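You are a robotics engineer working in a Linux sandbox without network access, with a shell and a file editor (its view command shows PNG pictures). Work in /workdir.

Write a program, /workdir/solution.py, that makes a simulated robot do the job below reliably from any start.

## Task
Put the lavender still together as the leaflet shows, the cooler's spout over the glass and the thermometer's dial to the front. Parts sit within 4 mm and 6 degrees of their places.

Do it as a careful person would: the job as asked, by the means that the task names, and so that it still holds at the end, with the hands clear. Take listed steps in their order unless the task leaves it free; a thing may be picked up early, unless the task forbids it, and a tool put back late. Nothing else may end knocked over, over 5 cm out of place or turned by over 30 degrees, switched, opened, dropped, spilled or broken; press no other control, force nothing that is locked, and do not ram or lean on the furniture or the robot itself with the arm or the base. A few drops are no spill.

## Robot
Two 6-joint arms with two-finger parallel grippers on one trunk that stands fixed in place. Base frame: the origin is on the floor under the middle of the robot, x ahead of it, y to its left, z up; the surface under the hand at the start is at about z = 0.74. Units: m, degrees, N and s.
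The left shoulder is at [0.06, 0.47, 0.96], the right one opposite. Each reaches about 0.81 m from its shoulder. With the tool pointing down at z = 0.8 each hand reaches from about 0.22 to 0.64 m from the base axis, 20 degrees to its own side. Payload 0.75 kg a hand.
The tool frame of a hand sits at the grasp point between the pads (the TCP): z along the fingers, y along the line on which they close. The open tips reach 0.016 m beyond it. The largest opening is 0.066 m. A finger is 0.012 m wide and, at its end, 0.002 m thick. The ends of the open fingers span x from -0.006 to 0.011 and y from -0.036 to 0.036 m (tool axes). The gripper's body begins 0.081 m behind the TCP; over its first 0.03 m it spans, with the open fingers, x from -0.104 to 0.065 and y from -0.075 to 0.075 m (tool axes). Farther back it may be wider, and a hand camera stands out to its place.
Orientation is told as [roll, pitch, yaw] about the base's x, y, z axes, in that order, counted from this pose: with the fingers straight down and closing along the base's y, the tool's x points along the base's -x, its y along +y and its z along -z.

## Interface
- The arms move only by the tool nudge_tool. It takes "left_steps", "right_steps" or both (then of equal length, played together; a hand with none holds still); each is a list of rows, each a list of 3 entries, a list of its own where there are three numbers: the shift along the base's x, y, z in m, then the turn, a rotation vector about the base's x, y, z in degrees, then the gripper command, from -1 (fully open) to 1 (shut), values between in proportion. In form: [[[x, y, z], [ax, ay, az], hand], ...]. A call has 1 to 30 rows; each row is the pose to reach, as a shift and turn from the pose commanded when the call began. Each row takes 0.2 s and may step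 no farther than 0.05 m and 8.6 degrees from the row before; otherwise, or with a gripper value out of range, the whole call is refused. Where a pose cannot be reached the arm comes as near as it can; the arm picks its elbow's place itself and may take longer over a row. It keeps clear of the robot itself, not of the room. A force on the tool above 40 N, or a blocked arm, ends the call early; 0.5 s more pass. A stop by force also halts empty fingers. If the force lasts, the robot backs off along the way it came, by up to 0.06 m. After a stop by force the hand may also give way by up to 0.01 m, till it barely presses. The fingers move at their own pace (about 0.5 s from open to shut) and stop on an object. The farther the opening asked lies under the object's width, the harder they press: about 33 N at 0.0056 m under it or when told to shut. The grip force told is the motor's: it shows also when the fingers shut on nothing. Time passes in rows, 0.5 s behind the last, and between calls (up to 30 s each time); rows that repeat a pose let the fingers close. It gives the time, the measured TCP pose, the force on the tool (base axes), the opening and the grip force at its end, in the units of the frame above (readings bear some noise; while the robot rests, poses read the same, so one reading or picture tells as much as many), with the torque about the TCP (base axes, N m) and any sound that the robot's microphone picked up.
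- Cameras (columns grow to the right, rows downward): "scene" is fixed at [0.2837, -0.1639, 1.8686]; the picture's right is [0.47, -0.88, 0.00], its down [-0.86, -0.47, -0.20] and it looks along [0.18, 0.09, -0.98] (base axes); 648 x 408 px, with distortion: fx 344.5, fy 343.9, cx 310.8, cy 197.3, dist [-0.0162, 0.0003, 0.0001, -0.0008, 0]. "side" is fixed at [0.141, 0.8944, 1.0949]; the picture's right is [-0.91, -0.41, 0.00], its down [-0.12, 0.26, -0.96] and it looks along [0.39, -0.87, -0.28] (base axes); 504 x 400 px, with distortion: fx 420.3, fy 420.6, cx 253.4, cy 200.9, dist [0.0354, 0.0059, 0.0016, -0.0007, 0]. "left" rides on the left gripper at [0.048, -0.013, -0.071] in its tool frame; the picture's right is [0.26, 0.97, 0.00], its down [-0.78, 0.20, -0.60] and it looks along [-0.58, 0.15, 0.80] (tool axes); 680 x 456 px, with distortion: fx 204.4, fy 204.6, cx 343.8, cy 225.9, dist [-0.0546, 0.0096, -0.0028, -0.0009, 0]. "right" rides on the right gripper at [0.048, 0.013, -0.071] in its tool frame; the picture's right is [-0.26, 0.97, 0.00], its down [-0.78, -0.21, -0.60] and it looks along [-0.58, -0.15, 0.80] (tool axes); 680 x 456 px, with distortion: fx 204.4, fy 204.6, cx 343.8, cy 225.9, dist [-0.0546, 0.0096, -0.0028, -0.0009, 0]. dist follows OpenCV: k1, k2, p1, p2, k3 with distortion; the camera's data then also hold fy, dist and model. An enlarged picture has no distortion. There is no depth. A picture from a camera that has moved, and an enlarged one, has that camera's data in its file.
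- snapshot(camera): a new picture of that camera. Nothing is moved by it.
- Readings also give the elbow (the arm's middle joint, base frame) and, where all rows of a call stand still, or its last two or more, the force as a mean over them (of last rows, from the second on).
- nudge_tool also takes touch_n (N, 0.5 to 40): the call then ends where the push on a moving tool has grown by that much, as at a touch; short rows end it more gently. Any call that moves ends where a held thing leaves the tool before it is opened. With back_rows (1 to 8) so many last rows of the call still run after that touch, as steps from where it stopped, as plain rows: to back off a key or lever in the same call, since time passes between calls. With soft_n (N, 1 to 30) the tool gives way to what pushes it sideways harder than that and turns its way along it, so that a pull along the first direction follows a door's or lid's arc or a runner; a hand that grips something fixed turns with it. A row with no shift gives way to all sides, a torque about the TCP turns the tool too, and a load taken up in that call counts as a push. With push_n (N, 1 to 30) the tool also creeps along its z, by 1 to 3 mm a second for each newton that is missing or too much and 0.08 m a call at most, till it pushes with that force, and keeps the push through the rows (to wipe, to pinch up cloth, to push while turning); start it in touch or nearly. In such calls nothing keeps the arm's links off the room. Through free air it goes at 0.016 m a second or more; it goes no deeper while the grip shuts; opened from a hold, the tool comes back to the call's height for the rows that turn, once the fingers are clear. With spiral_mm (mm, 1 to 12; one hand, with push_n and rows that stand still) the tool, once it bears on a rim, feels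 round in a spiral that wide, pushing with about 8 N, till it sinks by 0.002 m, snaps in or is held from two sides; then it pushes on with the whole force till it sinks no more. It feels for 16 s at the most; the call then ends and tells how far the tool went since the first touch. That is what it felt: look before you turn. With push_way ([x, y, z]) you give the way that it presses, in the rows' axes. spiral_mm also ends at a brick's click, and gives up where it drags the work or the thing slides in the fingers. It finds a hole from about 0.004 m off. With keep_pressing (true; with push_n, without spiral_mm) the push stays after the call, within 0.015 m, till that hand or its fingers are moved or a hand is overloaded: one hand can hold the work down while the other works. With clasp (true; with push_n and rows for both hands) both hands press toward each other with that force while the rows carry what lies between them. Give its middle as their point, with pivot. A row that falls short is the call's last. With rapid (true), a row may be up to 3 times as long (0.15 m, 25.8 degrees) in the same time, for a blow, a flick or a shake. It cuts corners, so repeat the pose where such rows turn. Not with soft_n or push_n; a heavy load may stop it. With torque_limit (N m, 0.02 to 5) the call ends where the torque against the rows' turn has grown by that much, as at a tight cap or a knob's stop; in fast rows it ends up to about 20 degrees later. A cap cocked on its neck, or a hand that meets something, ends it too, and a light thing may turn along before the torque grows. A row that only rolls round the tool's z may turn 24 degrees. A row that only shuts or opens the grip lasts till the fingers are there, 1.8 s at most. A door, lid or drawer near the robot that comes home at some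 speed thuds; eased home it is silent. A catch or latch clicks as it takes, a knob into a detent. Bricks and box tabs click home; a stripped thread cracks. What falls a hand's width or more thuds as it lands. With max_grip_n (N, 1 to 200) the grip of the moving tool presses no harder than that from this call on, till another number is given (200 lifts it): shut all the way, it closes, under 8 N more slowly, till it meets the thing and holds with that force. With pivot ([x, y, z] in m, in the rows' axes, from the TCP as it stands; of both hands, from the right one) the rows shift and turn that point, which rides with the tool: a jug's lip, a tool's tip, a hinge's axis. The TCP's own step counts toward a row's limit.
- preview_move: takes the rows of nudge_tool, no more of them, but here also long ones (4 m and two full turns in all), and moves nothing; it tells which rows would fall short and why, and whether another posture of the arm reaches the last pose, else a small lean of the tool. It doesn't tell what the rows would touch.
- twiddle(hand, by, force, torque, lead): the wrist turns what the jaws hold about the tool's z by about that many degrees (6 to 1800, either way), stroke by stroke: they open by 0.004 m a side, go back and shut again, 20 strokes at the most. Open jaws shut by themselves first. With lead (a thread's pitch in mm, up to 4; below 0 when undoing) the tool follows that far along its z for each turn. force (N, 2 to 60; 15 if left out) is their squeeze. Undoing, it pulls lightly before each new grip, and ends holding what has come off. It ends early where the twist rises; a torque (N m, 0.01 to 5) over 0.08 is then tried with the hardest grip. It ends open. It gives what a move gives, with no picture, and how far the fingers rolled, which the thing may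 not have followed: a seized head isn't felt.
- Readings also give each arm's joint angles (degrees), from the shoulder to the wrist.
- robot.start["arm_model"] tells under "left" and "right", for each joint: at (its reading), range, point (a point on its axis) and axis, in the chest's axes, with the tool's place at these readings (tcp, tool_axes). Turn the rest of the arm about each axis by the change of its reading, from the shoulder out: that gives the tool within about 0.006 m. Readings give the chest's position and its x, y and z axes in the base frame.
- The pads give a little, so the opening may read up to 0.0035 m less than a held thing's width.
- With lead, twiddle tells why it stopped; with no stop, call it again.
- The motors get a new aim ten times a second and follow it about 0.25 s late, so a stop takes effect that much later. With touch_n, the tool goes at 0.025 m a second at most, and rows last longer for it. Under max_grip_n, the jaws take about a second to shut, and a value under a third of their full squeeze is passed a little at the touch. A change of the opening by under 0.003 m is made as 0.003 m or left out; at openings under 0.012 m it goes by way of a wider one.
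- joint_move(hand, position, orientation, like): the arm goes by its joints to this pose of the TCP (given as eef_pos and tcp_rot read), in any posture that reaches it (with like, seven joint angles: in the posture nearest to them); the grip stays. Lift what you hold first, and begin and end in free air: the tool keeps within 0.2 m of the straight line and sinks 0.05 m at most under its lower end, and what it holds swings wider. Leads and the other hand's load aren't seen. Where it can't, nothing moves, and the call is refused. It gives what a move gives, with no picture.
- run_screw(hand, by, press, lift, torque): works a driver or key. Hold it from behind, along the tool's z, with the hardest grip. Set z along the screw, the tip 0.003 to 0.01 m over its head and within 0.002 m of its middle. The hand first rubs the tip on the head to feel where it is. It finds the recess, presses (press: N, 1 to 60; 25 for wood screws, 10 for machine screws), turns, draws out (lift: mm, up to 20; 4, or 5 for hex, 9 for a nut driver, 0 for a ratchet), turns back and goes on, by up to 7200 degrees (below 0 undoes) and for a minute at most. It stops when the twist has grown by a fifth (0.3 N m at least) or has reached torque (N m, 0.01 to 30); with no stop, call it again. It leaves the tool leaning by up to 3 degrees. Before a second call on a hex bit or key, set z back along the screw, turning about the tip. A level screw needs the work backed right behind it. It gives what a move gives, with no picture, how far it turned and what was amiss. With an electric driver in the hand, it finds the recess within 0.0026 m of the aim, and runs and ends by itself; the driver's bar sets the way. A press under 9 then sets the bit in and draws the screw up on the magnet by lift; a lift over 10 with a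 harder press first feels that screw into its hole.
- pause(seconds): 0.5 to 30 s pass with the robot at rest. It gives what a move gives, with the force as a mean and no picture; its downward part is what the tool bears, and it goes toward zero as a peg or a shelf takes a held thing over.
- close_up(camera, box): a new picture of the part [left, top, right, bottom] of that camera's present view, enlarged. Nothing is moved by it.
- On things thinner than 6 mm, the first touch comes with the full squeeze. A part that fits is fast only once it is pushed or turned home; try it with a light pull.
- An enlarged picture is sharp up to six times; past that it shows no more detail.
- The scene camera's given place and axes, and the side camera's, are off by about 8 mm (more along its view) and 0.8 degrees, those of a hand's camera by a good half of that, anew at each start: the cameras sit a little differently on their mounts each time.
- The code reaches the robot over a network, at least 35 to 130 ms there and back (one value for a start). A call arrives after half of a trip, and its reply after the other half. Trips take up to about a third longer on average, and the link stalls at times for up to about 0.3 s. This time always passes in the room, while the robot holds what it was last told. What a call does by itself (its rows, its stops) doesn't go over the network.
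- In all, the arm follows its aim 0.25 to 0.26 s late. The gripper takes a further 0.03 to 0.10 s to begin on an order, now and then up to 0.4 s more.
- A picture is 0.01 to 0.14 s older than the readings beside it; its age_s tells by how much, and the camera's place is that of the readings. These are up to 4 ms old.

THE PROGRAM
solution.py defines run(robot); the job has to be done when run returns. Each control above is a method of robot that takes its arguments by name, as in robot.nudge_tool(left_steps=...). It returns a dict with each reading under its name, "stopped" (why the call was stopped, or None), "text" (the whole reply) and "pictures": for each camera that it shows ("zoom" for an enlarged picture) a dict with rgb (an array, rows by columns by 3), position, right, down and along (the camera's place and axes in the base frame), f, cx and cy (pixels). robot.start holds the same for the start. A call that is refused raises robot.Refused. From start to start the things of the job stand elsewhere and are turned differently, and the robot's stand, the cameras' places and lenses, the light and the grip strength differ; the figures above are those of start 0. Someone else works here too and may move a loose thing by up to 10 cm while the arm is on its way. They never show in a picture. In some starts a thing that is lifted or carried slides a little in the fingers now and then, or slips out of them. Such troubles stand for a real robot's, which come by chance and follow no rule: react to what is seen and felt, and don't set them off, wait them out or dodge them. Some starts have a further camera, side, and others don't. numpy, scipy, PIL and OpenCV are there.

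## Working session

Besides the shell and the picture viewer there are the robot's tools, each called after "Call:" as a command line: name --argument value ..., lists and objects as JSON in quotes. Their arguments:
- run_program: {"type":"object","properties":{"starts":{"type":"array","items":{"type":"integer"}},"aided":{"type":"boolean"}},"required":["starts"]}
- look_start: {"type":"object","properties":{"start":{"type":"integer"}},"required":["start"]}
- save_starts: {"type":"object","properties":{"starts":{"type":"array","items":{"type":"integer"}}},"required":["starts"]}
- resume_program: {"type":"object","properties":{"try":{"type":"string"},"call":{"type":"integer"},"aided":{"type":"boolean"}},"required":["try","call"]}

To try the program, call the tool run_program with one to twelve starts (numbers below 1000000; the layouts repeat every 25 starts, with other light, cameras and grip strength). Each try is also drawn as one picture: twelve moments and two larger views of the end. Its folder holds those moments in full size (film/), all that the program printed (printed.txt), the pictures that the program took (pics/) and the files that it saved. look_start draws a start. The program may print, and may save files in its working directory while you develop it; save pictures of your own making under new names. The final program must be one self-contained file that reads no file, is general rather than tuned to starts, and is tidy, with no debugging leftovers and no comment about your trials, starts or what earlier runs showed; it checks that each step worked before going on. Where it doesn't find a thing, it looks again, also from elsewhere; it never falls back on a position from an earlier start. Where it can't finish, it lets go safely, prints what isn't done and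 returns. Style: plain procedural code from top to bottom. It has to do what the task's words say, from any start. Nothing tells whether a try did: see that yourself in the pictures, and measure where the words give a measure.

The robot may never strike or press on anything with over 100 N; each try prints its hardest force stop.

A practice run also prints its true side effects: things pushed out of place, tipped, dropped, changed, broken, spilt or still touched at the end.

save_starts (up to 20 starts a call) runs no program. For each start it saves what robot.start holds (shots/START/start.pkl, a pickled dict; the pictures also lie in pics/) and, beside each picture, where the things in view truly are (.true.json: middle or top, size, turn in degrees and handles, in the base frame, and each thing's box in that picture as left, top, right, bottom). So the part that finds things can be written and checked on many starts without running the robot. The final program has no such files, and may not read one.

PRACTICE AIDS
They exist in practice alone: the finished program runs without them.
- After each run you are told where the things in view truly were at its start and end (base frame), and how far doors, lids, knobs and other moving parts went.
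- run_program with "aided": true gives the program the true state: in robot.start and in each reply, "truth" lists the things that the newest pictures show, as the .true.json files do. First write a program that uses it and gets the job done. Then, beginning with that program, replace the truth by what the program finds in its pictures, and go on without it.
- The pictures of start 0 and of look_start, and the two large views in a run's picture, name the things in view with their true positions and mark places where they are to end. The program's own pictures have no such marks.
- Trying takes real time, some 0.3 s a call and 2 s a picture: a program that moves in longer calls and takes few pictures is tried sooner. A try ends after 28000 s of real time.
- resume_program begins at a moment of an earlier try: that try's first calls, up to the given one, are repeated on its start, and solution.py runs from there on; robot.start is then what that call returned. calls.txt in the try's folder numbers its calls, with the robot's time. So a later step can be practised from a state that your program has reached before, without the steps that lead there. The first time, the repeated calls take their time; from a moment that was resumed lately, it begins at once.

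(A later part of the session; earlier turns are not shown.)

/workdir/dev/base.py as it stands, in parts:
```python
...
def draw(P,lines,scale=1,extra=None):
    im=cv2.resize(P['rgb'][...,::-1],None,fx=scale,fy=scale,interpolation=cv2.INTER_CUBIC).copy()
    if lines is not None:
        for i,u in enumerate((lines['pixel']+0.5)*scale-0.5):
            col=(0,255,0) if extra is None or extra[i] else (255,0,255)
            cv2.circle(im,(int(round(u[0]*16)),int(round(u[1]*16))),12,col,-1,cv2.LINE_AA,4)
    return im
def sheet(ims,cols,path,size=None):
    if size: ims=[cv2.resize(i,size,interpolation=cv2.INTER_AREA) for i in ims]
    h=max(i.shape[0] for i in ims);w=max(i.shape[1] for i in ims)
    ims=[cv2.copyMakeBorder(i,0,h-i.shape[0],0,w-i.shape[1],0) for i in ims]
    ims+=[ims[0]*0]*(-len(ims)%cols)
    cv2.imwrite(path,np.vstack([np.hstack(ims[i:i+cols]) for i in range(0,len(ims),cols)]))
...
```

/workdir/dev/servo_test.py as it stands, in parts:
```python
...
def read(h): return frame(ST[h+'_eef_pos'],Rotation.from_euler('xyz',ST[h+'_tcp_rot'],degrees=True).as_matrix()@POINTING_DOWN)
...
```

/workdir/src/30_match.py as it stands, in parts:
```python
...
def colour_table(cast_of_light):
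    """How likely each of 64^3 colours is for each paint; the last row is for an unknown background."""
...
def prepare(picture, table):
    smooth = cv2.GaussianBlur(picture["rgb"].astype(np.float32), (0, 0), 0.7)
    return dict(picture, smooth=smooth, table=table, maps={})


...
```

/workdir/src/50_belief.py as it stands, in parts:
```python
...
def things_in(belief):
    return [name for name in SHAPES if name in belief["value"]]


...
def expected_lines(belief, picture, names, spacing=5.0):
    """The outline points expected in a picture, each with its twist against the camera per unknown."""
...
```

View /workdir/runs/016_start0/film.png

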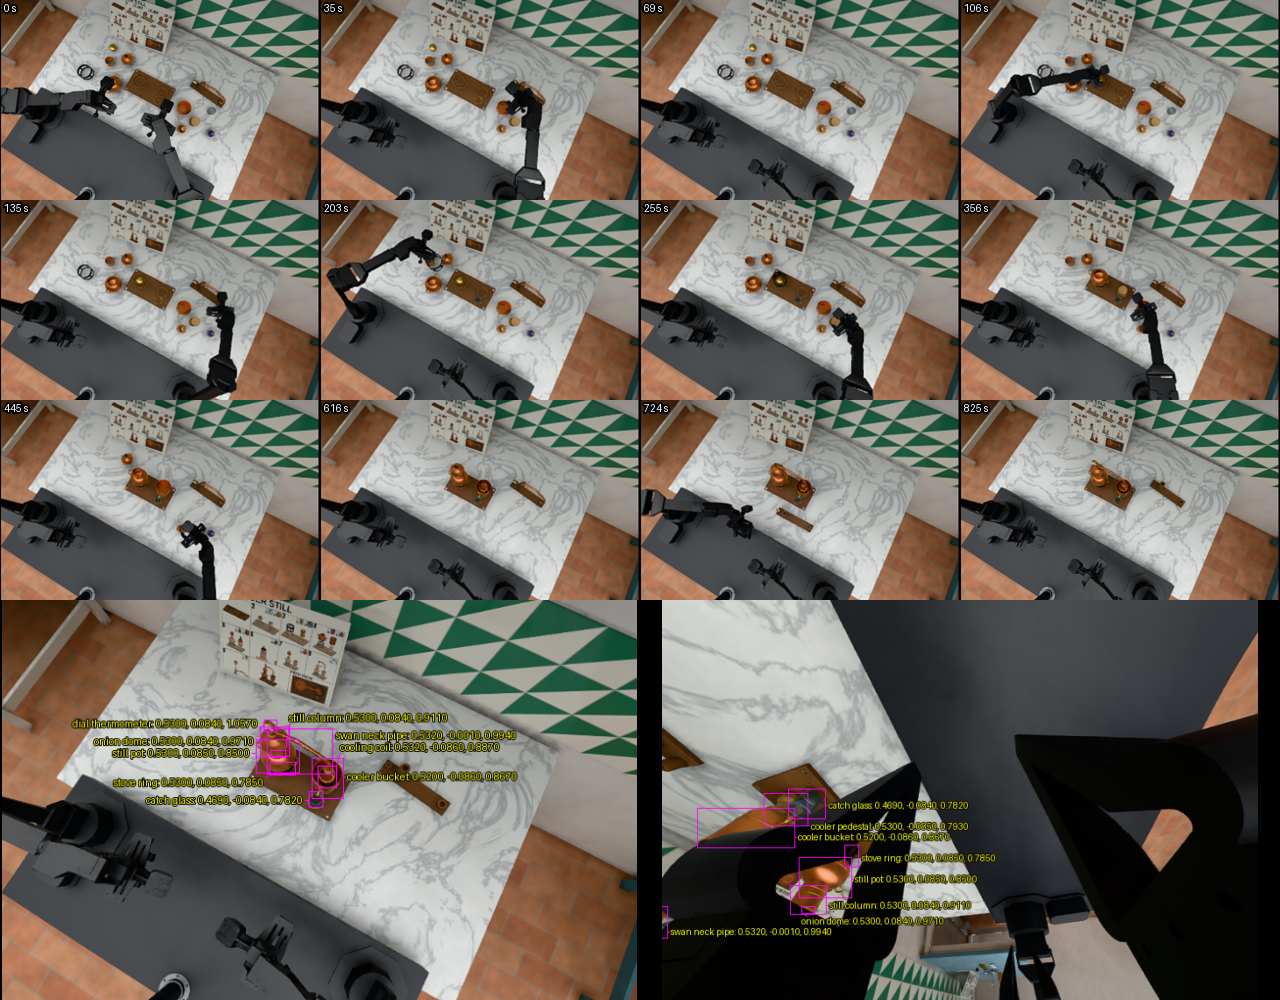

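```bash
cd /workdir; mkdir -p old && cp -r src old/src016; grep -A200 "take rest" runs/016_start0/log.txt | cut -c1-175 | sed -n '14,95p'
```

```text
   opening 0.0 -> 31.0 force 33.0
   glide miss [ 0.1 -0.4 -4.8] F [10.1, 3.5, -5.0]
   look131 right res249:87 dia56:68 | tool [-0.  0. -0.] inhand [-0.   0.2 -0.2] [ 0.1 -0.2  0.1]
       rest at [ 684.9 -286.3    9.4] tilt 0.1 yaw -10 | est-true [3.7 2.  0.2] foot 9 tilt 0 yaw -10.0
[349 973s] put rest
   look132 right boa48:73 gla8:32 sto9:64 ped6:76 pot28:68 buc47:70 col13:69 coi6:78 dom19:87 pip24:87 res240:86 dia55:67 | tool [-0.1 -0.6 -0.2] inhand [ 0.1 -0.  -0.1] [ 0. 
       rest at [350.  -58.5  18.4] tilt 0.1 yaw -0 | est-true [2.5 1.1 0.4] foot 18 tilt 0 yaw -1.0
   settle 1: 0.7,4.7 -> 1.3,0.2  trim [0.01, 0.11, 0.14, -0.11, -0.27, -0.01]
   look133 right boa54:73 gla9:45 sto17:67 ped7:78 pot31:71 buc46:72 col14:63 coi6:78 dom17:87 pip25:88 res234:85 dia55:67 | tool [0.2 0.1 0.1] inhand [ 0. -0. -0.] [ 0. -0.  
       rest at [349.5 -57.4  14. ] tilt 0.4 yaw 0 | est-true [2.4 0.9 0.7] foot 12 tilt 0 yaw 0.0
   glide miss [-0.8  0.1 -0.6] F [1.5, 0.5, -2.9]
   settle 0: 1.1,-0.6 -> 1.1,-0.6  trim [0.01, 0.11, 0.14, -0.11, -0.27, -0.01]
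   look134 right boa32:75 bur2:13 gla17:65 sto18:57 ped6:72 pot29:75 buc47:73 col14:58 coi6:87 dom21:87 pip23:88 res234:85 dia56:66 | tool [0.2 0.1 0.1] inhand [-0.  0.  0.] [
       rest at [348.9 -57.9   7.2] tilt 0.4 yaw 0 | est-true [ 2.   1.4 -0.1] foot 6 tilt 0 yaw 0.0
   settle 0: 1.0,-0.5 -> 1.0,-0.5  trim [0.01, 0.11, 0.14, -0.11, -0.27, -0.01]
   glide miss [-0.8  1.1  2. ] F [-1.0, -2.1, -1.7]
   settle 0: 1.5,1.5 -> 1.5,1.5  trim [0.01, 0.11, 0.14, -0.11, -0.27, -0.01]
   look135 right boa33:71 bur3:36 gla16:60 sto20:54 ped8:67 pot24:76 buc49:72 col17:65 coi10:88 dom16:88 pip18:85 res233:86 dia57:68 | tool [-0.   0.1  0. ] inhand [-0.   0.  
       rest at [348.6 -57.4   0.1] tilt 0.2 yaw 0 | est-true [3.  1.1 0.1] foot 0 tilt 0 yaw 0.0
   lower True
   opening 52.0 -> 52.0 force 0.1
   glide miss [-0.8 -0.3 -1.6] F [-0.7, -1.4, -2.4]
   look136 right boa120:54 bur4:22 gla42:49 sto34:52 ped9:47 pot36:74 buc67:65 col34:65 coi16:74 dom44:81 pip64:86 res144:88 dia55:70 | tool [-0.2 -0.1 -0.1]
       rest at [348.1 -57.5  -0.2] tilt 0.1 yaw 0 | est-true [ 2.7  1.1 -0.1] foot 0 tilt 0 yaw 0.0
[361 1011s] take dial
   plan left 2.4 az-89 t54 r0 -> az-89 t55 r0 pipe [ 531.5   85.9 1008.5]
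   look137 left boa155:77 res89:88 gla113:68 ped39:66 buc61:67 dia34:58 | tool [-0.5 -0.3  0.9]
       dial at [347.6 -11.3   0.3] tilt 0.2 yaw 0 | est-true [2.4 1.6 0.7] foot 20 tilt 1 yaw 0.0
   glide miss [ 1.7 -0.7  1.5] F [3.0, -2.5, 0.2]
   settle 0: 1.8,1.6 -> 1.8,1.6  trim [0.0, 0.0, 0.0, 0.0, 0.0, 0.0]
   look138 left boa153:75 res98:88 gla135:70 ped37:65 buc15:58 dia42:49 | tool [-0.2  0.2 -0. ]
       dial at [347.4 -11.    0.5] tilt 0.2 yaw 0 | est-true [2.4 1.8 0.9] foot 20 tilt 1 yaw 0.0
   glide miss [-0.5 -0.2  0.4] F [-0.6, 1.7, -0.4]
   settle 0: 0.6,0.4 -> 0.6,0.4  trim [0.0, 0.0, 0.0, 0.0, 0.0, 0.0]
   look139 left boa178:67 res92:87 gla103:52 ped14:15 dia57:47 | tool [-0.1  0.  -0.1]
       dial at [347.3 -10.9   0.7] tilt 0.3 yaw 1 | est-true [2.2 1.8 1.1] foot 20 tilt 1 yaw 0.0
   settle 0: 0.6,0.1 -> 0.6,0.1  trim [0.0, 0.0, 0.0, 0.0, 0.0, 0.0]
   opening 0.0 -> 10.8 force 33.4
   glide miss [0.2 0.3 0.3] F [1.2, -4.4, -2.8]
   look140 left boa195:69 res80:87 gla129:71 sto39:48 ped39:67 buc30:74 dia44:65 | tool [-0.2 -0.2  0. ] inhand [-0.2  0.6  0.7] [-1.4  0.2 -1.1]
       dial at [344.9 -11.7  35.5] tilt 1.7 yaw 0 | est-true [ 1.3  0.4 -0.1] foot 55 tilt 1 yaw 0.0
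[372 1041s] put dial
   look141 left boa19:75 res33:87 pot26:65 buc27:67 coi2:30 dom13:51 pip36:69 dia49:63 | tool [-0.2 -0.1  0.5] inhand [ 0.4  0.2 -0.8] [-1.6  0.2 -0.7]
       dial at [529.3  86.5 315. ] tilt 1.4 yaw -1 | est-true [0.5 1.9 1.4] foot 334 tilt 1 yaw 0.0
   glide miss [ 1.5  0.6 -2.3] F [11.9, -5.0, 3.0]
   settle 0: 1.7,-2.3 -> 1.7,-2.3  trim [0.0, 0.0, 0.0, 0.0, 0.0, 0.0]
   look142 left boa23:76 res36:86 gla9:15 pot26:66 buc30:74 coi5:44 dom14:31 pip38:73 dia54:59 | tool [0.1 0.1 0. ] inhand [-0.4  0.1  0.6] [0.5 0.6 0.4]
       dial at [533.4  86.1 303.6] tilt 0.8 yaw 0 | est-true [0.9 1.5 1. ] foot 323 tilt 3 yaw 1.0
   glide miss [ 1.   1.  -1.7] F [-4.0, 2.9, -4.7]
   settle 1: 1.3,-1.7 -> 0.8,-1.6  trim [-0.04, -0.01, -0.08, 0.01, 0.05, 0.05]
   look143 left boa25:73 res40:86 gla9:18 pot30:66 buc37:61 coi4:21 dom12:53 pip41:75 dia54:60 | tool [-0.1 -0.   0.2] inhand [-0.3  0.   0.7] [0.5 0.3 0.2]
       dial at [532.3  85.8 290.6] tilt 0.6 yaw 1 | est-true [0.9 1.  0. ] foot 310 tilt 2 yaw 1.0
   settle 3: 0.9,-2.0 -> 0.3,-0.9  trim [0.01, 0.25, -0.38, 0.05, 0.21, -0.09]
   glide miss [ 1.2 -0.6  1. ] F [8.7, -3.9, 2.7]
   glide miss [ 0.8 -0.8  1.5] F [8.9, -4.3, 3.3]
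   settle 0: 1.3,1.0 -> 1.3,1.0  trim [0.01, 0.25, -0.38, 0.05, 0.21, -0.09]
   look144 left boa28:71 res41:88 gla12:17 pot28:72 buc51:55 coi2:22 dom9:64 pip39:68 dia54:60 | tool [-1.5 -0.4  0.1] inhand [-0.8  0.2  1.2] [0.3 0.  0.3]
       dial at [531.2  84.  267.4] tilt 0.9 yaw 0 | est-true [-0.5  0.3 -1.2] foot 288 tilt 2 yaw 1.0
   lower True
   opening 30.0 -> 29.8 force 0.1
   glide miss [ 0.7 -0.6 -1.4] F [9.7, -4.6, 4.2]
   look145 left boa64:77 res30:88 gla25:35 ped4:22 pot35:63 buc56:53 coi5:13 dom34:64 pip35:59 dia33:42 | tool [0.5 0.2 0.2]
       dial at [531.8  84.8 267. ] tilt 0.4 yaw -1 | est-true [ 1.6  1.1 -1.6] foot 288 tilt 0 yaw -4.0
   seated dial True [ 0.4 -1.1 -1.6]
[388 1105s] take rest
   plan right 1.1 az20 t25 r0 -> az11 t24 r0 None [ 683.  -286.3  740. ]
   look146 right boa120:57 bur2:14 gla42:54 sto34:47 ped10:41 pot36:71 buc73:71 col35:68 coi14:74 sie1:18 dom45:81 pip73:87 res147:88 | tool [-0.2 -0.  -0.3]
       rest at [347.8 -57.3   0.1] tilt 0.1 yaw 1 | est-true [2.5 1.3 0.1] foot 0 tilt 0 yaw 0.0
   glide miss [-0.7 -0.5 -0.2] F [-1.0, -2.5, -2.6]
   settle 0: 0.9,-0.2 -> 0.9,-0.2  trim [0.0, 0.0, 0.0, 0.0, 0.0, 0.0]
   look147 right boa90:62 bur5:23 gla46:50 sto36:53 ped8:59 pot41:77 buc73:72 col37:68 coi15:71 dom52:82 pip43:85 res181:88 | tool [0.1 0.1 0.1]
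       rest at [348.1 -57.2  -0.1] tilt 0.1 yaw 1 | est-true [2.9 1.4 0.1] foot 0 tilt 0 yaw 0.0
   glide miss [-0.5  0.3 -0.6] F [1.1, 2.7, -1.3]
   settle 0: 0.6,-0.6 -> 0.6,-0.6  trim [0.0, 0.0, 0.0, 0.0, 0.0, 0.0]
   look148 right boa45:61 bur5:56 gla42:65 sto48:51 ped8:66 pot34:75 buc83:70 col41:68 coi13:82 dom33:87 pip17:87 res240:88 | tool [0.3 0.1 0.1]
       rest at [348.3 -57.1   0.1] tilt 0.1 yaw 1 | est-true [3.1 1.5 0.2] foot 0 tilt 0 yaw 0.0
   settle 0: 0.5,-0.6 -> 0.5,-0.6  trim [0.0, 0.0, 0.0, 0.0, 0.0, 0.0]
   opening 0.0 -> 31.0 force 33.3
   glide miss [-1.  -0.5 -1.6] F [2.0, 4.5, -3.4]
   look149 right boa35:72 bur3:26 gla9:59 sto19:62 ped6:88 pot31:74 buc47:69 col17:58 coi7:79 dom21:88 pip24:88 res245:86 | tool [ 0.2  0.3 -0.3] inhand [-0.3  0.1 -0.2] [-0.1
       rest at [347.4 -56.6  12.4] tilt 0.3 yaw 0 | est-true [3.  1.7 0.2] foot 11 tilt 0 yaw 0.0
[399 1132s] put rest
```

```bash
cd /workdir && cat > dev/relook.py <<'E'
exec(open('/workdir/dev/base.py').read())
def load_looks(run):
    L=pickle.load(open(f'/workdir/runs/{run}/log.pkl','rb'));fs=sorted(f for f in glob.glob(f'/workdir/runs/{run}/pics/*.png') if not os.path.basename(f).startswith('000_'))
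    tabs={};out={}
    for k,P,b0,b,held,n,truth in L['looks']: out[k]=dict(meta=P,b0=dict(b0,cov=b0['cov'].astype(float)),b=dict(b,cov=b0['cov'].astype(float)),held=held,name=n,truth=truth,file=fs[k-1],tint=L['tints'][P['camera']])
    return out
_T={}
def pic_of(l):
    key=tuple(l['tint'])
    if key not in _T: _T[key]=colour_table(l['tint'])
    return prepare(dict(l['meta'],rgb=cv2.imread(l['file'])[...,::-1].copy()),_T[key])
def overlay(l,b=None,names=None,focus=None,size=(680,456),raw=False):
    P=pic_of(l);b=b or l['b'];lines=expected_lines(b,P,names or things_in(b),3)
    s=1;im=None
    if focus:
        u=lines['pixel'][lines['name']==focus];c=(u.min(0)+u.max(0))/2;h=max(np.ptp(u,axis=0)/size)*.75*np.array(size);s=size[0]/h[0]/2
        im=draw(P,None if raw else lines,s);x,y=((c-h)*s).astype(int)
        im=cv2.warpAffine(im,np.float32([[1,0,-x],[0,1,-y]]),size)
    return im if im is not None else draw(P,None if raw else lines)
if __name__=='__main__':
    L=load_looks(sys.argv[1]);focus=sys.argv[2] if sys.argv[2]!='-' else None
    sheet([overlay(L[int(k.rstrip('r'))],focus=focus,raw=k.endswith('r')) for k in sys.argv[3:]],2,'/workdir/v/a.png')
E
python3 dev/relook.py 016_start0 dial 139 140r 142 143r 144 145; grep -E "MISHAP|STOPPED|^\[|plan|find|seated|lower F" runs/016_start11/log.txt | tail -32 | cut -c1-170;  grep -A100 -m1 "take rest" runs/016_start3/log.txt | grep -v "^   look"| head -40 | cut -c1-170; grep -B8 -A12 MISHAP runs/016_start5/log.txt | cut -c1-200
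```

```text
   MISHAP 46 the left arm was stopped in row 7 (left hand): the held thing left the tool; the commanded pose is now the measured one
[46 130s] recover
[50 140s] take_stock
   find burner True burner at [677.7 438.7  34.2] tilt 140.6 yaw -119 | est-true [ 6.   1.7 -2.7] foot 0 tilt 0 yaw 8.0
[54 149s] search_with_hands
[54 149s] resting_places burner
   MISHAP 54 there is no way to move the burner
[54 157s] recover
[54 157s] take_stock
[55 163s] search_with_hands
[55 164s] resting_places burner
   MISHAP 55 there is no way to move the burner
[55 173s] recover
[55 173s] take_stock
[56 180s] search_with_hands
[56 181s] resting_places burner
   MISHAP 56 there is no way to move the burner
[56 189s] recover
[56 189s] take_stock
[57 196s] search_with_hands
[57 196s] resting_places burner
   MISHAP 57 there is no way to move the burner
[57 205s] recover
[57 205s] take_stock
[58 214s] search_with_hands
[58 214s] resting_places burner
   MISHAP 58 there is no way to move the burner
[58 223s] recover
[58 223s] take_stock
[59 231s] search_with_hands
[59 232s] resting_places burner
   MISHAP 59 there is no way to move the burner
   glide miss [-0.2  0.2 -0.6] F [-6.1, 4.5, -3.0]
   look72 left boa176:79 res19:85 gla95:54 ped39:65 buc138:62 coi87:53 sie4:66 dom113:78 pip19:72 dia20:71 pot165:73 | tool [-0.3  0.  -0. ]
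       pot at [540.8  84.6  66.7] tilt 0.3 yaw -0 | est-true [8.6 0.7 0.7] foot 66 tilt 0 yaw 0.0
   seated pot True [ 1.6 -0.5  0.6]
[203 525s] take bucket
   plan right 0.8 az62 t15 r0 -> az69 t14 r0 pedestal [539.3 -83.8 825.3]
   look73 right boa51:47 res28:89 gla54:51 sto28:45 ped23:70 pot32:62 coi44:59 pip55:84 buc159:3 | tool [-1.2 -0.3 -0.1]
       bucket at [ 425.8 -251.6    0. ] tilt 0.1 yaw -7 | est-true [45.4 67.6  0.5] foot 0 tilt 0 yaw -8.0
   MISHAP 206 the bucket is not where it should be
[206 536s] recover
   opening 41.7 -> 41.8 force 0.0
   glide miss [ 0.3  1.2 -0.7] F [3.1, 2.1, -1.0]
[209 544s] take_stock
   find bucket True bucket at [ 388.3 -318.7    0. ] tilt 0.0 yaw -8 | est-true [7.9 0.9 0.5] foot 0 tilt 0 yaw -8.0
[211 548s] search_with_hands
[211 548s] take bucket
   plan right 1.1 az71 t15 r0 -> az79 t14 r0 pedestal [539.1 -83.9 825.2]
   look76 right boa50:48 res24:87 gla47:58 sto37:60 ped20:66 pot40:74 col5:83 coi8:54 pip36:83 buc166:65 | tool [-0.8 -0.6 -0.5]
       bucket at [ 387.3 -319.2    0. ] tilt 0.0 yaw -8 | est-true [6.9 0.3 0.5] foot 0 tilt 0 yaw -8.0
   glide miss [-0.6  2.   0.2] F [0.2, 0.4, 0.7]
   settle 1: 2.1,0.2 -> 1.0,0.1  trim [-0.1, -0.0, 0.01, -0.04, 0.01, 0.04]
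```

View /workdir/v/a.png

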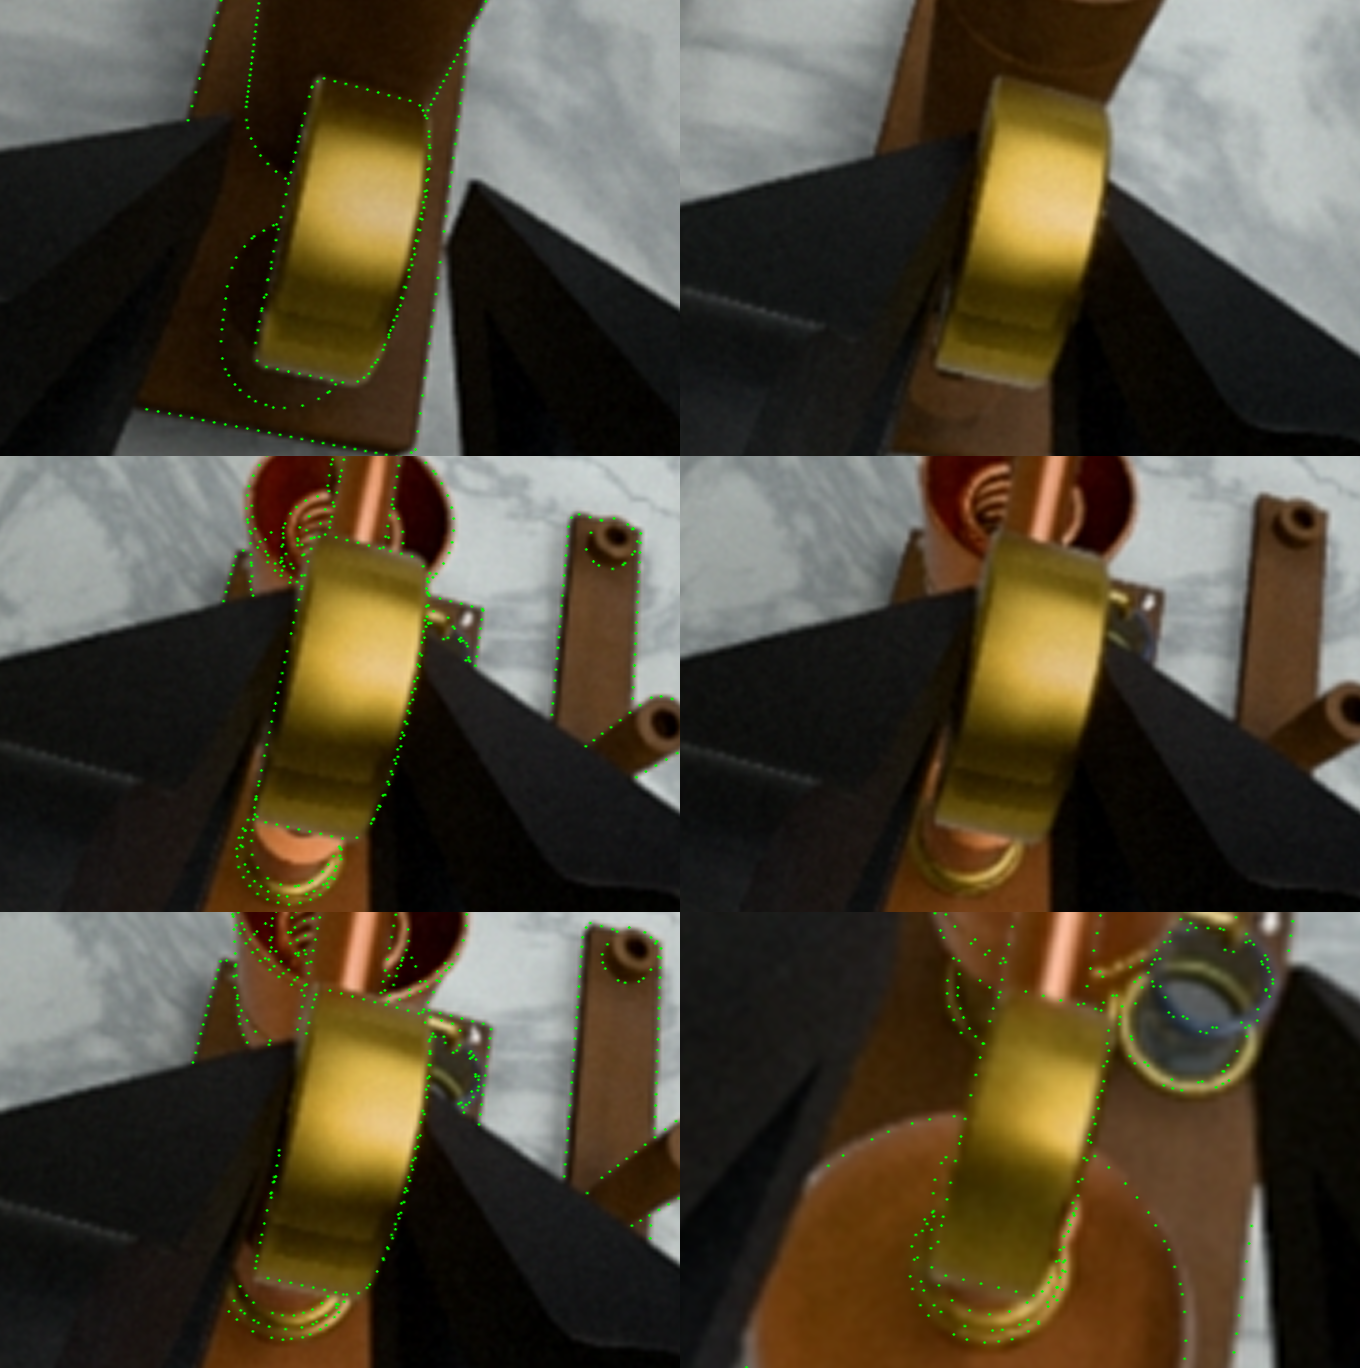

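```bash
cd /workdir && wc -l src/*.py && cat src/00_head.py src/10_shapes.py src/20_mesh.py
```

```text
   73 src/00_head.py
   80 src/10_shapes.py
  166 src/20_mesh.py
  152 src/30_match.py
   78 src/40_arm.py
  303 src/50_belief.py
  193 src/60_plan.py
  130 src/70_move.py
  182 src/75_look.py
  152 src/80_handle.py
  110 src/85_job.py
   32 src/90_run.py
 1651 total
from collections import namedtuple
from itertools import product

import cv2
import numpy as np
from scipy.spatial import ConvexHull, cKDTree
from scipy.spatial.transform import Rotation

MM = 0.001
DEG = np.pi / 180
TABLE = 0.74


# ---------------------------------------------------------------- geometry

def turn(vector):
    return Rotation.from_rotvec(vector).as_matrix()


def turn_of(matrix):
    return Rotation.from_matrix(matrix).as_rotvec()


def about(axis, angle):
    """Rotation matrices about the axis "x", "y" or "z"."""
    k = "xyz".index(axis)
    i, j = (k + 1) % 3, (k + 2) % 3
    axes = np.zeros(np.shape(angle) + (3, 3))
    axes[..., k, k] = 1
    axes[..., i, i] = axes[..., j, j] = np.cos(angle)
    axes[..., j, i], axes[..., i, j] = np.sin(angle), -np.sin(angle)
    return axes


def frame(position=(0, 0, 0), axes=np.eye(3)):
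    pose = np.zeros(np.broadcast_shapes(np.shape(position)[:-1], np.shape(axes)[:-2]) + (4, 4))
    pose[..., :3, :3], pose[..., :3, 3], pose[..., 3, 3] = axes, position, 1
    return pose


def inverse(pose):
    axes = np.swapaxes(pose[..., :3, :3], -1, -2)
    return frame(-(axes @ pose[..., :3, 3:])[..., 0], axes)


def apply(pose, points):
    origin = pose[..., None, :3, 3] if pose.ndim > 2 else pose[:3, 3]
    return np.asarray(points) @ np.swapaxes(pose[..., :3, :3], -1, -2) + origin


def unit(vectors):
    return vectors / np.maximum(np.linalg.norm(vectors, axis=-1, keepdims=True), 1e-12)


def wrap(angle, period=2 * np.pi):
    return (angle + period / 2) % period - period / 2


def yaw_of(pose):
    return np.arctan2(pose[..., 1, 0] - pose[..., 0, 1], pose[..., 0, 0] + pose[..., 1, 1])


def moved(pose, change):
    """The pose after a shift and turn in its own axes."""
    return pose @ frame(change[:3], turn(change[3:]))


def twist_about(pose):
    """Takes a shift and turn in a frame's own axes to a shift and turn about the base origin."""
    twist = np.zeros((6, 6))
    twist[:3, :3] = twist[3:, 3:] = pose[:3, :3]
    twist[:3, 3:] = np.cross(pose[:3, 3], pose[:3, :3].T).T
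    return twist

# ---------------------------------------------------------------- the parts (mm, each standing on z = 0)

PAINTS = ["copper", "brass", "wood", "oak", "black", "steel", "lavender", "glass", "blue", "white", "marble", "other"]


def hoop(inner, outer, low, high):
    return [(inner, low), (outer, low), (outer, high), (inner, high), (inner, low)]


def bead(radius, z, thick):
    return [(radius + thick * np.cos(a), z + thick * np.sin(a)) for a in np.arange(9) * np.pi / 4]


def slab(paint, x0, x1, y0, y1, height, bevel):
    rings = [[(x0 + d, y0 + d, z), (x1 - d, y0 + d, z), (x1 - d, y1 - d, z), (x0 + d, y1 - d, z)]
             for d, z in ((bevel, 0), (0, bevel), (0, height - bevel), (bevel, height))]
    return "skin", paint, rings + [[np.mean(rings[-1], 0)] * 4]


SHAPES = {
    "board": [slab("wood", -82, 82, -154.5, 154.5, 15.6, 1.2)]
    + [("round", "brass", [(r - 4.3, 19.6), (r, 21.7), (r - 2.3, 21.8), (r - 4.3, 19.6)], (x, y, 0))
       for r, x, y in [(52, 18, 85), (30, 18, 85), (33, 18, -85), (27, -44, -85)]],
    "rest": [slab("wood", -25.6, 25.6, -194.5, 59.5, 11.7, 0.8),
             ("round", "wood", [(0, 12), (16, 12), (16, 100), (0, 100)]),
             ("round", "wood", [(0, 12), (16, 12), (16, 26), (0, 26)], (0, -170, 0)),
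             ("round", "wood", [(0, 12), (11, 12), (11, 40), (0, 40)], (0, 46, 0))],
    "burner": [("round", "brass", [(0, 0), (23, 0), (24.7, 1.7), (24.8, 22), (24, 24), (8.9, 30), (8.9, 36), (0, 36)]),
               ("round", "white", [(0, 36), (3.9, 36), (3.9, 41), (2.9, 42), (0, 42)])],
    "glass": [("round", "glass", [(0, 0), (21.8, 0), (22, 49.5), (0, 49.5)]), ("round", "blue", bead(21.2, 50.7, 1.2))],
    "stove": [("round", "black", hoop(43.4, 47, 0, 9.8)), ("round", "black", hoop(43.4, 47, 40, 57.8))]
    + [("box", "black", [(43.7, -4.8, 9), (46.5, 4.8, 40.2)], angle) for angle in range(30, 360, 60)],
    "pedestal": [("round", "oak", [(0, 0), (26.5, 0), (28, 1.6), (28, 15.8), (21, 24), (21, 41.8), (28, 50), (28, 72.8),
                                   (26, 75), (0, 75)])],
    "pot": [("round", "copper", [(0, 0), (37.5, 0), (41, 2.6), (41, 5.2), (47.4, 7.3), (52.7, 16), (56, 29), (53, 46.3),
                                 (49.6, 52.5), (41.9, 62.8), (27.8, 70), (28, 86.8), (27.9, 87.7), (27.2, 88),
                                 (26.6, 87.4), (25.7, 68), (0, 68)])]
    + [("tube", "brass", [(-14, s * 52, 46), (-12.2, s * 66, 54), (-7.4, s * 69, 55.8), (7.4, s * 69, 55.8),
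                          (12.2, s * 66, 54), (14, s * 52, 46)], 2.4) for s in (-1, 1)],
    "bucket": [("round", "copper", [(0, 0), (36, 0), (36.3, 3.5), (39.8, 5.5), (43.8, 82), (44.9, 83.7), (43.4, 85),
                                    (42.6, 83.2), (38, 10), (0, 10)]),
               ("round", "brass", bead(41.3, 30, 0.9)),
               ("tube", "brass", [(-39.8, 0, 17.8), (-57.7, 0, 16.3), (-61.6, 0, 13), (-62, 0, 4)], 3.4)],
    "column": [("round", "copper", [(20, 0), (22.6, 0), (23.8, 2.1), (24.4, 6.8), (27.8, 7.6), (27.8, 47), (28.8, 49),
                                    (27.4, 50), (26.7, 49.6), (25.7, 10), (20, 10), (20, 0)]),
               ("round", "brass", bead(28, 20.2, 0.8))],
    "coil": [("round", "copper", hoop(20, 27.4, 0, 5)),
             ("tube", "copper", [(24 * np.cos(a), 24 * np.sin(a), 10.5 + 1.65 * a) for a in np.arange(78) * np.pi / 8]
              + [(7.5, -19, 67), (0, 0, 80)], 3.3),
             ("round", "brass", [(0, 79), (4, 79), (11, 87.6), (11.1, 105), (9.5, 105), (8.2, 103), (8, 92), (0, 92)])],
    "sieve": [("round", "steel", [(0, 0), (23.5, 0), (23.5, 28), (0, 28)]),
              ("round", "lavender", [(0, 28), (22, 28), (20, 30), (0, 31)]),
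              ("round", "brass", [(0, 30), (3, 30), (3, 47.5), (5.9, 47.6), (5.9, 60.5), (4.9, 61.6), (0, 61.8)])],
    "dome": [("round", "copper", [(0, 0), (22.6, 0), (23.8, 2.1), (24.4, 6.6), (27.8, 7.6), (28.6, 12.6), (38, 22),
                                  (41.8, 34), (37.3, 48.2), (25.3, 58.8), (10.8, 69), (11, 85.7), (9.6, 85.7), (9, 72),
                                  (0, 72)]),
             ("round", "brass", bead(11, 85.1, 0.8))],
    "pipe": [("round", "copper", [(0, 103), (8.9, 103), (8.9, 133.8), (0, 133.8)]),
             ("round", "brass", [(0, 100.3), (10.8, 100.3), (10.8, 103), (0, 103)]),
             ("round", "brass", [(0, 26.5), (10.8, 26.5), (10.8, 29.2), (0, 29.2)], (0, -170, 0)),
             ("tube", "copper", [(0, 0, 118.4), (0, -66, 137.2), (0, -78, 137.3), (0, -88.5, 134.2), (0, -151.7, 107.3),
                                 (0, -163, 96.4), (0, -169.7, 80.8), (0, -170, 29)], 5.9)],
    "dial": [("disc", "brass", [(0, -6), (15.1, -6), (15.9, -5.1), (15.9, 5.1), (15.1, 6), (0, 6)], (0, 0, 60.8)),
             ("disc", "white", [(0, -6.4), (14, -6.4), (14, -6), (0, -6)], (0, 0, 60.8)),
             ("round", "brass", [(0, 40.3), (5.9, 40.3), (5.9, 45.8), (0, 45.8)]),
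             ("round", "steel", [(0, 20), (2, 20), (2, 40.3), (0, 40.3)])],
}

# A finger's cross sections from the hand to the tip: z, x from, x to, y from, y to (tool axes, hand shut).
FINGER = [(-75, -16.4, 20.8, 6.8, 25.1), (-58.7, -16.2, 20.9, 6.9, 25.2), (-54.4, -23.5, 27.6, 6.5, 24.9),
          (-48.3, -22.8, 29.2, 5.8, 24.3), (-44.4, -21.6, 27.7, 5.6, 24.9), (-38.9, -19.3, 21.2, 4.9, 24.3),
          (15.9, 0.4, 10.0, -0.4, 1.2)]


def finger_shape(side):
    rings = [[(x0, y0, z), (x1, y0, z), (x1, y1, z), (x0, y1, z)] for z, x0, x1, y0, y1 in FINGER]
    rings = np.array(rings + [[np.mean(rings[-1], 0)] * 4])
    return [("skin", "black", rings if side > 0 else rings[:, ::-1] * (1, -1, 1))]


def rings_of(piece):
    """The cross sections (in mm) whose skin is this piece of a shape."""
    kind, points = piece[0], np.array(piece[2], float)
    if kind == "box":
        (x0, y0, z0), (x1, y1, z1) = points
        corners = np.array([(x0, y0), (x1, y0), (x1, y1), (x0, y1)])
        middle = np.tile(corners.mean(0), (4, 1))
        rings = np.array([np.c_[xy, np.full(4, z)] for xy, z in
                          ((middle, z0), (corners, z0), (corners, z1), (middle, z1))])
        return rings @ about("z", piece[3] * DEG).T if len(piece) > 3 else rings
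    if kind == "skin":
        return points
    if kind == "tube":
        steps = unit(np.diff(points, axis=0))
        ways = unit(np.r_[steps[:1], steps[1:] + steps[:-1], steps[-1:]])
        angles = np.arange(12)[:, None] * np.pi / 6
        side, rings = np.array([0.6, 0.64, 0.48]), []
        for point, way in zip(points, ways):
            side = unit(side - way * (side @ way))
            rings.append(point + piece[3] * (np.cos(angles) * side + np.sin(angles) * np.cross(way, side)))
        return np.array([np.tile(points[0], (12, 1))] + rings + [np.tile(points[-1], (12, 1))])
    count = 32 if points[:, 0].max() > 13 else 20
    angles = np.arange(count) * 2 * np.pi / count
    rings = np.stack([points[:, :1] * np.cos(angles), points[:, :1] * np.sin(angles),
                      np.repeat(points[:, 1:], count, 1)], -1)
    if kind == "disc":
        rings = rings @ about("y", np.pi / 2).T
    return rings + (piece[3] if len(piece) > 3 else 0)


def build_mesh(pieces):
    points, faces, paints, edges = [], [], [], []
    point_count = face_count = 0
    for piece in pieces:
        rings = rings_of(piece) * MM
        k, n = rings.shape[:2]
        v = point_count + np.arange(k * n).reshape(k, n)
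        w = np.roll(v, -1, 1)
        f = face_count + np.arange((k - 1) * n).reshape(k - 1, n)
        points.append(rings.reshape(-1, 3))
        faces.append(np.stack([v[:-1], w[:-1], w[1:], v[1:]], -1).reshape(-1, 4))
        paints.append(np.full(f.size, PAINTS.index(piece[1])))
        edges.append(np.stack([v[:-1], v[1:], np.roll(f, 1, 1), f], -1).reshape(-1, 4))
        edges.append(np.stack([v[1:-1], w[1:-1], f[:-1], f[1:]], -1).reshape(-1, 4))
        if np.allclose(rings[0], rings[-1]):
            edges.append(np.stack([v[0], w[0], f[-1], f[0]], -1))
        point_count += v.size
        face_count += f.size
    points, faces = np.concatenate(points), np.concatenate(faces)
    quads = points[faces]
    normals = np.cross(quads[:, 2] - quads[:, 0], quads[:, 3] - quads[:, 1])
    centres, edges = quads.mean(1), np.concatenate(edges)
    convex = ((centres[edges[:, 3]] - points[edges[:, :2]].mean(1)) * normals[edges[:, 2]]).sum(1) < 0
    return {"points": points, "faces": faces, "paints": np.concatenate(paints), "edges": edges[convex],
            "normals": unit(normals), "centres": centres, "areas": np.linalg.norm(normals, axis=1) / 2}


def surface_points(mesh, spacing=0.004):
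    """Points spread evenly over a mesh."""
    random = np.random.default_rng(0)
    count = int(8 * mesh["areas"].sum() / spacing ** 2)
    quads = mesh["points"][mesh["faces"][random.choice(len(mesh["areas"]), count, p=mesh["areas"] / mesh["areas"].sum())]]
    u, v = random.random((2, count, 1))
    points = (quads[:, 0] * (1 - u) + quads[:, 1] * u) * (1 - v) + (quads[:, 3] * (1 - u) + quads[:, 2] * u) * v
    points = np.r_[mesh["points"], points]
    return points[np.unique(np.floor(points / spacing), axis=0, return_index=True)[1]]


# ---------------------------------------------------------------- pictures

def camera_pose(picture):
    axes = np.array([picture["right"], picture["down"], picture["along"]], float).T
    return frame(picture["position"], turn(turn_of(axes)))


def project(picture, points):
    """Pixels of points given in the camera's axes."""
    depth = np.maximum(points[..., 2], 0.004)
    x, y = points[..., 0] / depth, points[..., 1] / depth
    if picture.get("dist") is not None:
        k1, k2, p1, p2, k3 = picture["dist"]
        r2 = np.minimum(x * x + y * y, 9)
        scale = 1 + r2 * (k1 + r2 * (k2 + r2 * k3))
        x, y = (x * scale + 2 * p1 * x * y + p2 * (r2 + 2 * x * x),
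                y * scale + 2 * p2 * x * y + p1 * (r2 + 2 * y * y))
    return np.stack([x * picture["f"] + picture["cx"], y * picture.get("fy", picture["f"]) + picture["cy"]], -1)


def inside(picture, pixels, margin=0):
    height, width = picture["rgb"].shape[:2]
    return ((pixels > margin) & (pixels < np.array([width, height]) - 1 - margin)).all(-1)


def cast(bodies, rays):
    """Depth, paint and body of the first face that each ray (z = 1) meets; bodies are in camera axes."""
    depth, paint, owner = np.full(len(rays), np.inf), np.full(len(rays), -1), np.full(len(rays), -1)
    for number, (mesh, points, normals, front) in enumerate(bodies):
        quads = points[mesh["faces"][front]]
        ahead = quads[..., 2] > 0.002
        flat = quads[..., :2] / np.maximum(quads[..., 2:], 1e-6)
        low, high = flat.min(1), flat.max(1)
        low[~ahead.any(1)] = np.inf
        near = np.flatnonzero(((rays[:, :2] >= low.min(0, initial=np.inf))
                               & (rays[:, :2] <= high.max(0, initial=-np.inf))).all(1))
        x, y = rays[near, :1], rays[near, 1:2]
        ray, face = np.nonzero((x >= low[:, 0]) & (x <= high[:, 0]) & (y >= low[:, 1]) & (y <= high[:, 1]))
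        ray = near[ray]
        sides = np.cross(quads, np.roll(quads, -1, 1))
        hit = (np.einsum("ijk,ik->ij", sides[face], rays[ray]) <= 1e-14).all(1)
        ray, face = ray[hit], face[hit]
        normal = normals[front][face]
        reach = (normal * quads[face, 0]).sum(1) / np.minimum((normal * rays[ray]).sum(1), -1e-9)
        order = np.argsort(-reach)
        order = order[(reach[order] < depth[ray[order]]) & (reach[order] > 0.002)]
        depth[ray[order]], owner[ray[order]] = reach[order], number
        paint[ray[order]] = mesh["paints"][front][face[order]]
    return depth, paint, owner


def seen_from(camera, mesh, pose):
    local = inverse(camera) @ pose
    normals = mesh["normals"] @ local[:3, :3].T
    front = (normals * apply(local, mesh["centres"])).sum(1) < -1e-9
    return mesh, apply(local, mesh["points"]), normals, front


def outline(picture, camera, scene, wanted, spacing, margin=4):
    """Points along the visible outlines of the wanted things; scene maps names to (mesh, pose)."""
    names = list(scene)
    bodies = [seen_from(camera, *scene[name]) for name in names]
    found = []
    for name in wanted:
        mesh, points, _, front = bodies[names.index(name)]
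        edges = mesh["edges"][front[mesh["edges"][:, 2]] != front[mesh["edges"][:, 3]]]
        a, b = points[edges[:, 0]], points[edges[:, 1]]
        length = np.linalg.norm(project(picture, a) - project(picture, b), axis=1)
        length = np.cumsum(np.minimum(length, 2500) * (np.maximum(a[:, 2], b[:, 2]) > 0.01))
        if not len(length):
            continue
        marks = np.arange(spacing / 2, length[-1], spacing)
        index = np.searchsorted(length, marks)
        part = ((length[index] - marks) / np.diff(length, prepend=0)[index])[:, None]
        edges, a, b = edges[index], a[index], b[index]
        point = a + part * (b - a)
        face = np.where(front[edges[:, 2]], edges[:, 2], edges[:, 3])
        outward = unit(np.cross(b - a, point))
        outward *= np.sign((outward * (point - points[mesh["faces"][face]].mean(1))).sum(1))[:, None]
        keep = (point[:, 2] > 0.012) & inside(picture, project(picture, point), margin)
        found.append([array[keep] for array in (point, unit(b - a), outward, mesh["paints"][face],
                                                np.full(len(point), names.index(name)))])
    if not found:
        return None
    point, along, outward, paint, body = (np.concatenate(column) for column in zip(*found))
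    pixel = project(picture, point)
    tangent = unit(project(picture, point + 1e-5 * along) - pixel)
    normal = np.c_[tangent[:, 1], -tangent[:, 0]]
    scale = ((project(picture, point + 1e-5 * outward) - pixel) * normal).sum(1) / 1e-5
    normal, scale = normal * np.sign(scale)[:, None], np.maximum(np.abs(scale), 1.0)
    beside = point + outward * (0.5 / scale)[:, None]
    depth, behind, _ = cast(bodies, beside / beside[:, 2:])
    keep = depth > point[:, 2] - 0.001 - 2 / scale
    lines = {"point": apply(camera, point), "push": (outward * scale[:, None]) @ camera[:3, :3].T, "pixel": pixel,
             "normal": normal, "scale": scale, "paint": paint, "behind": behind, "name": np.array(names)[body]}
    return {key: value[keep] for key, value in lines.items()} if keep.any() else None
```

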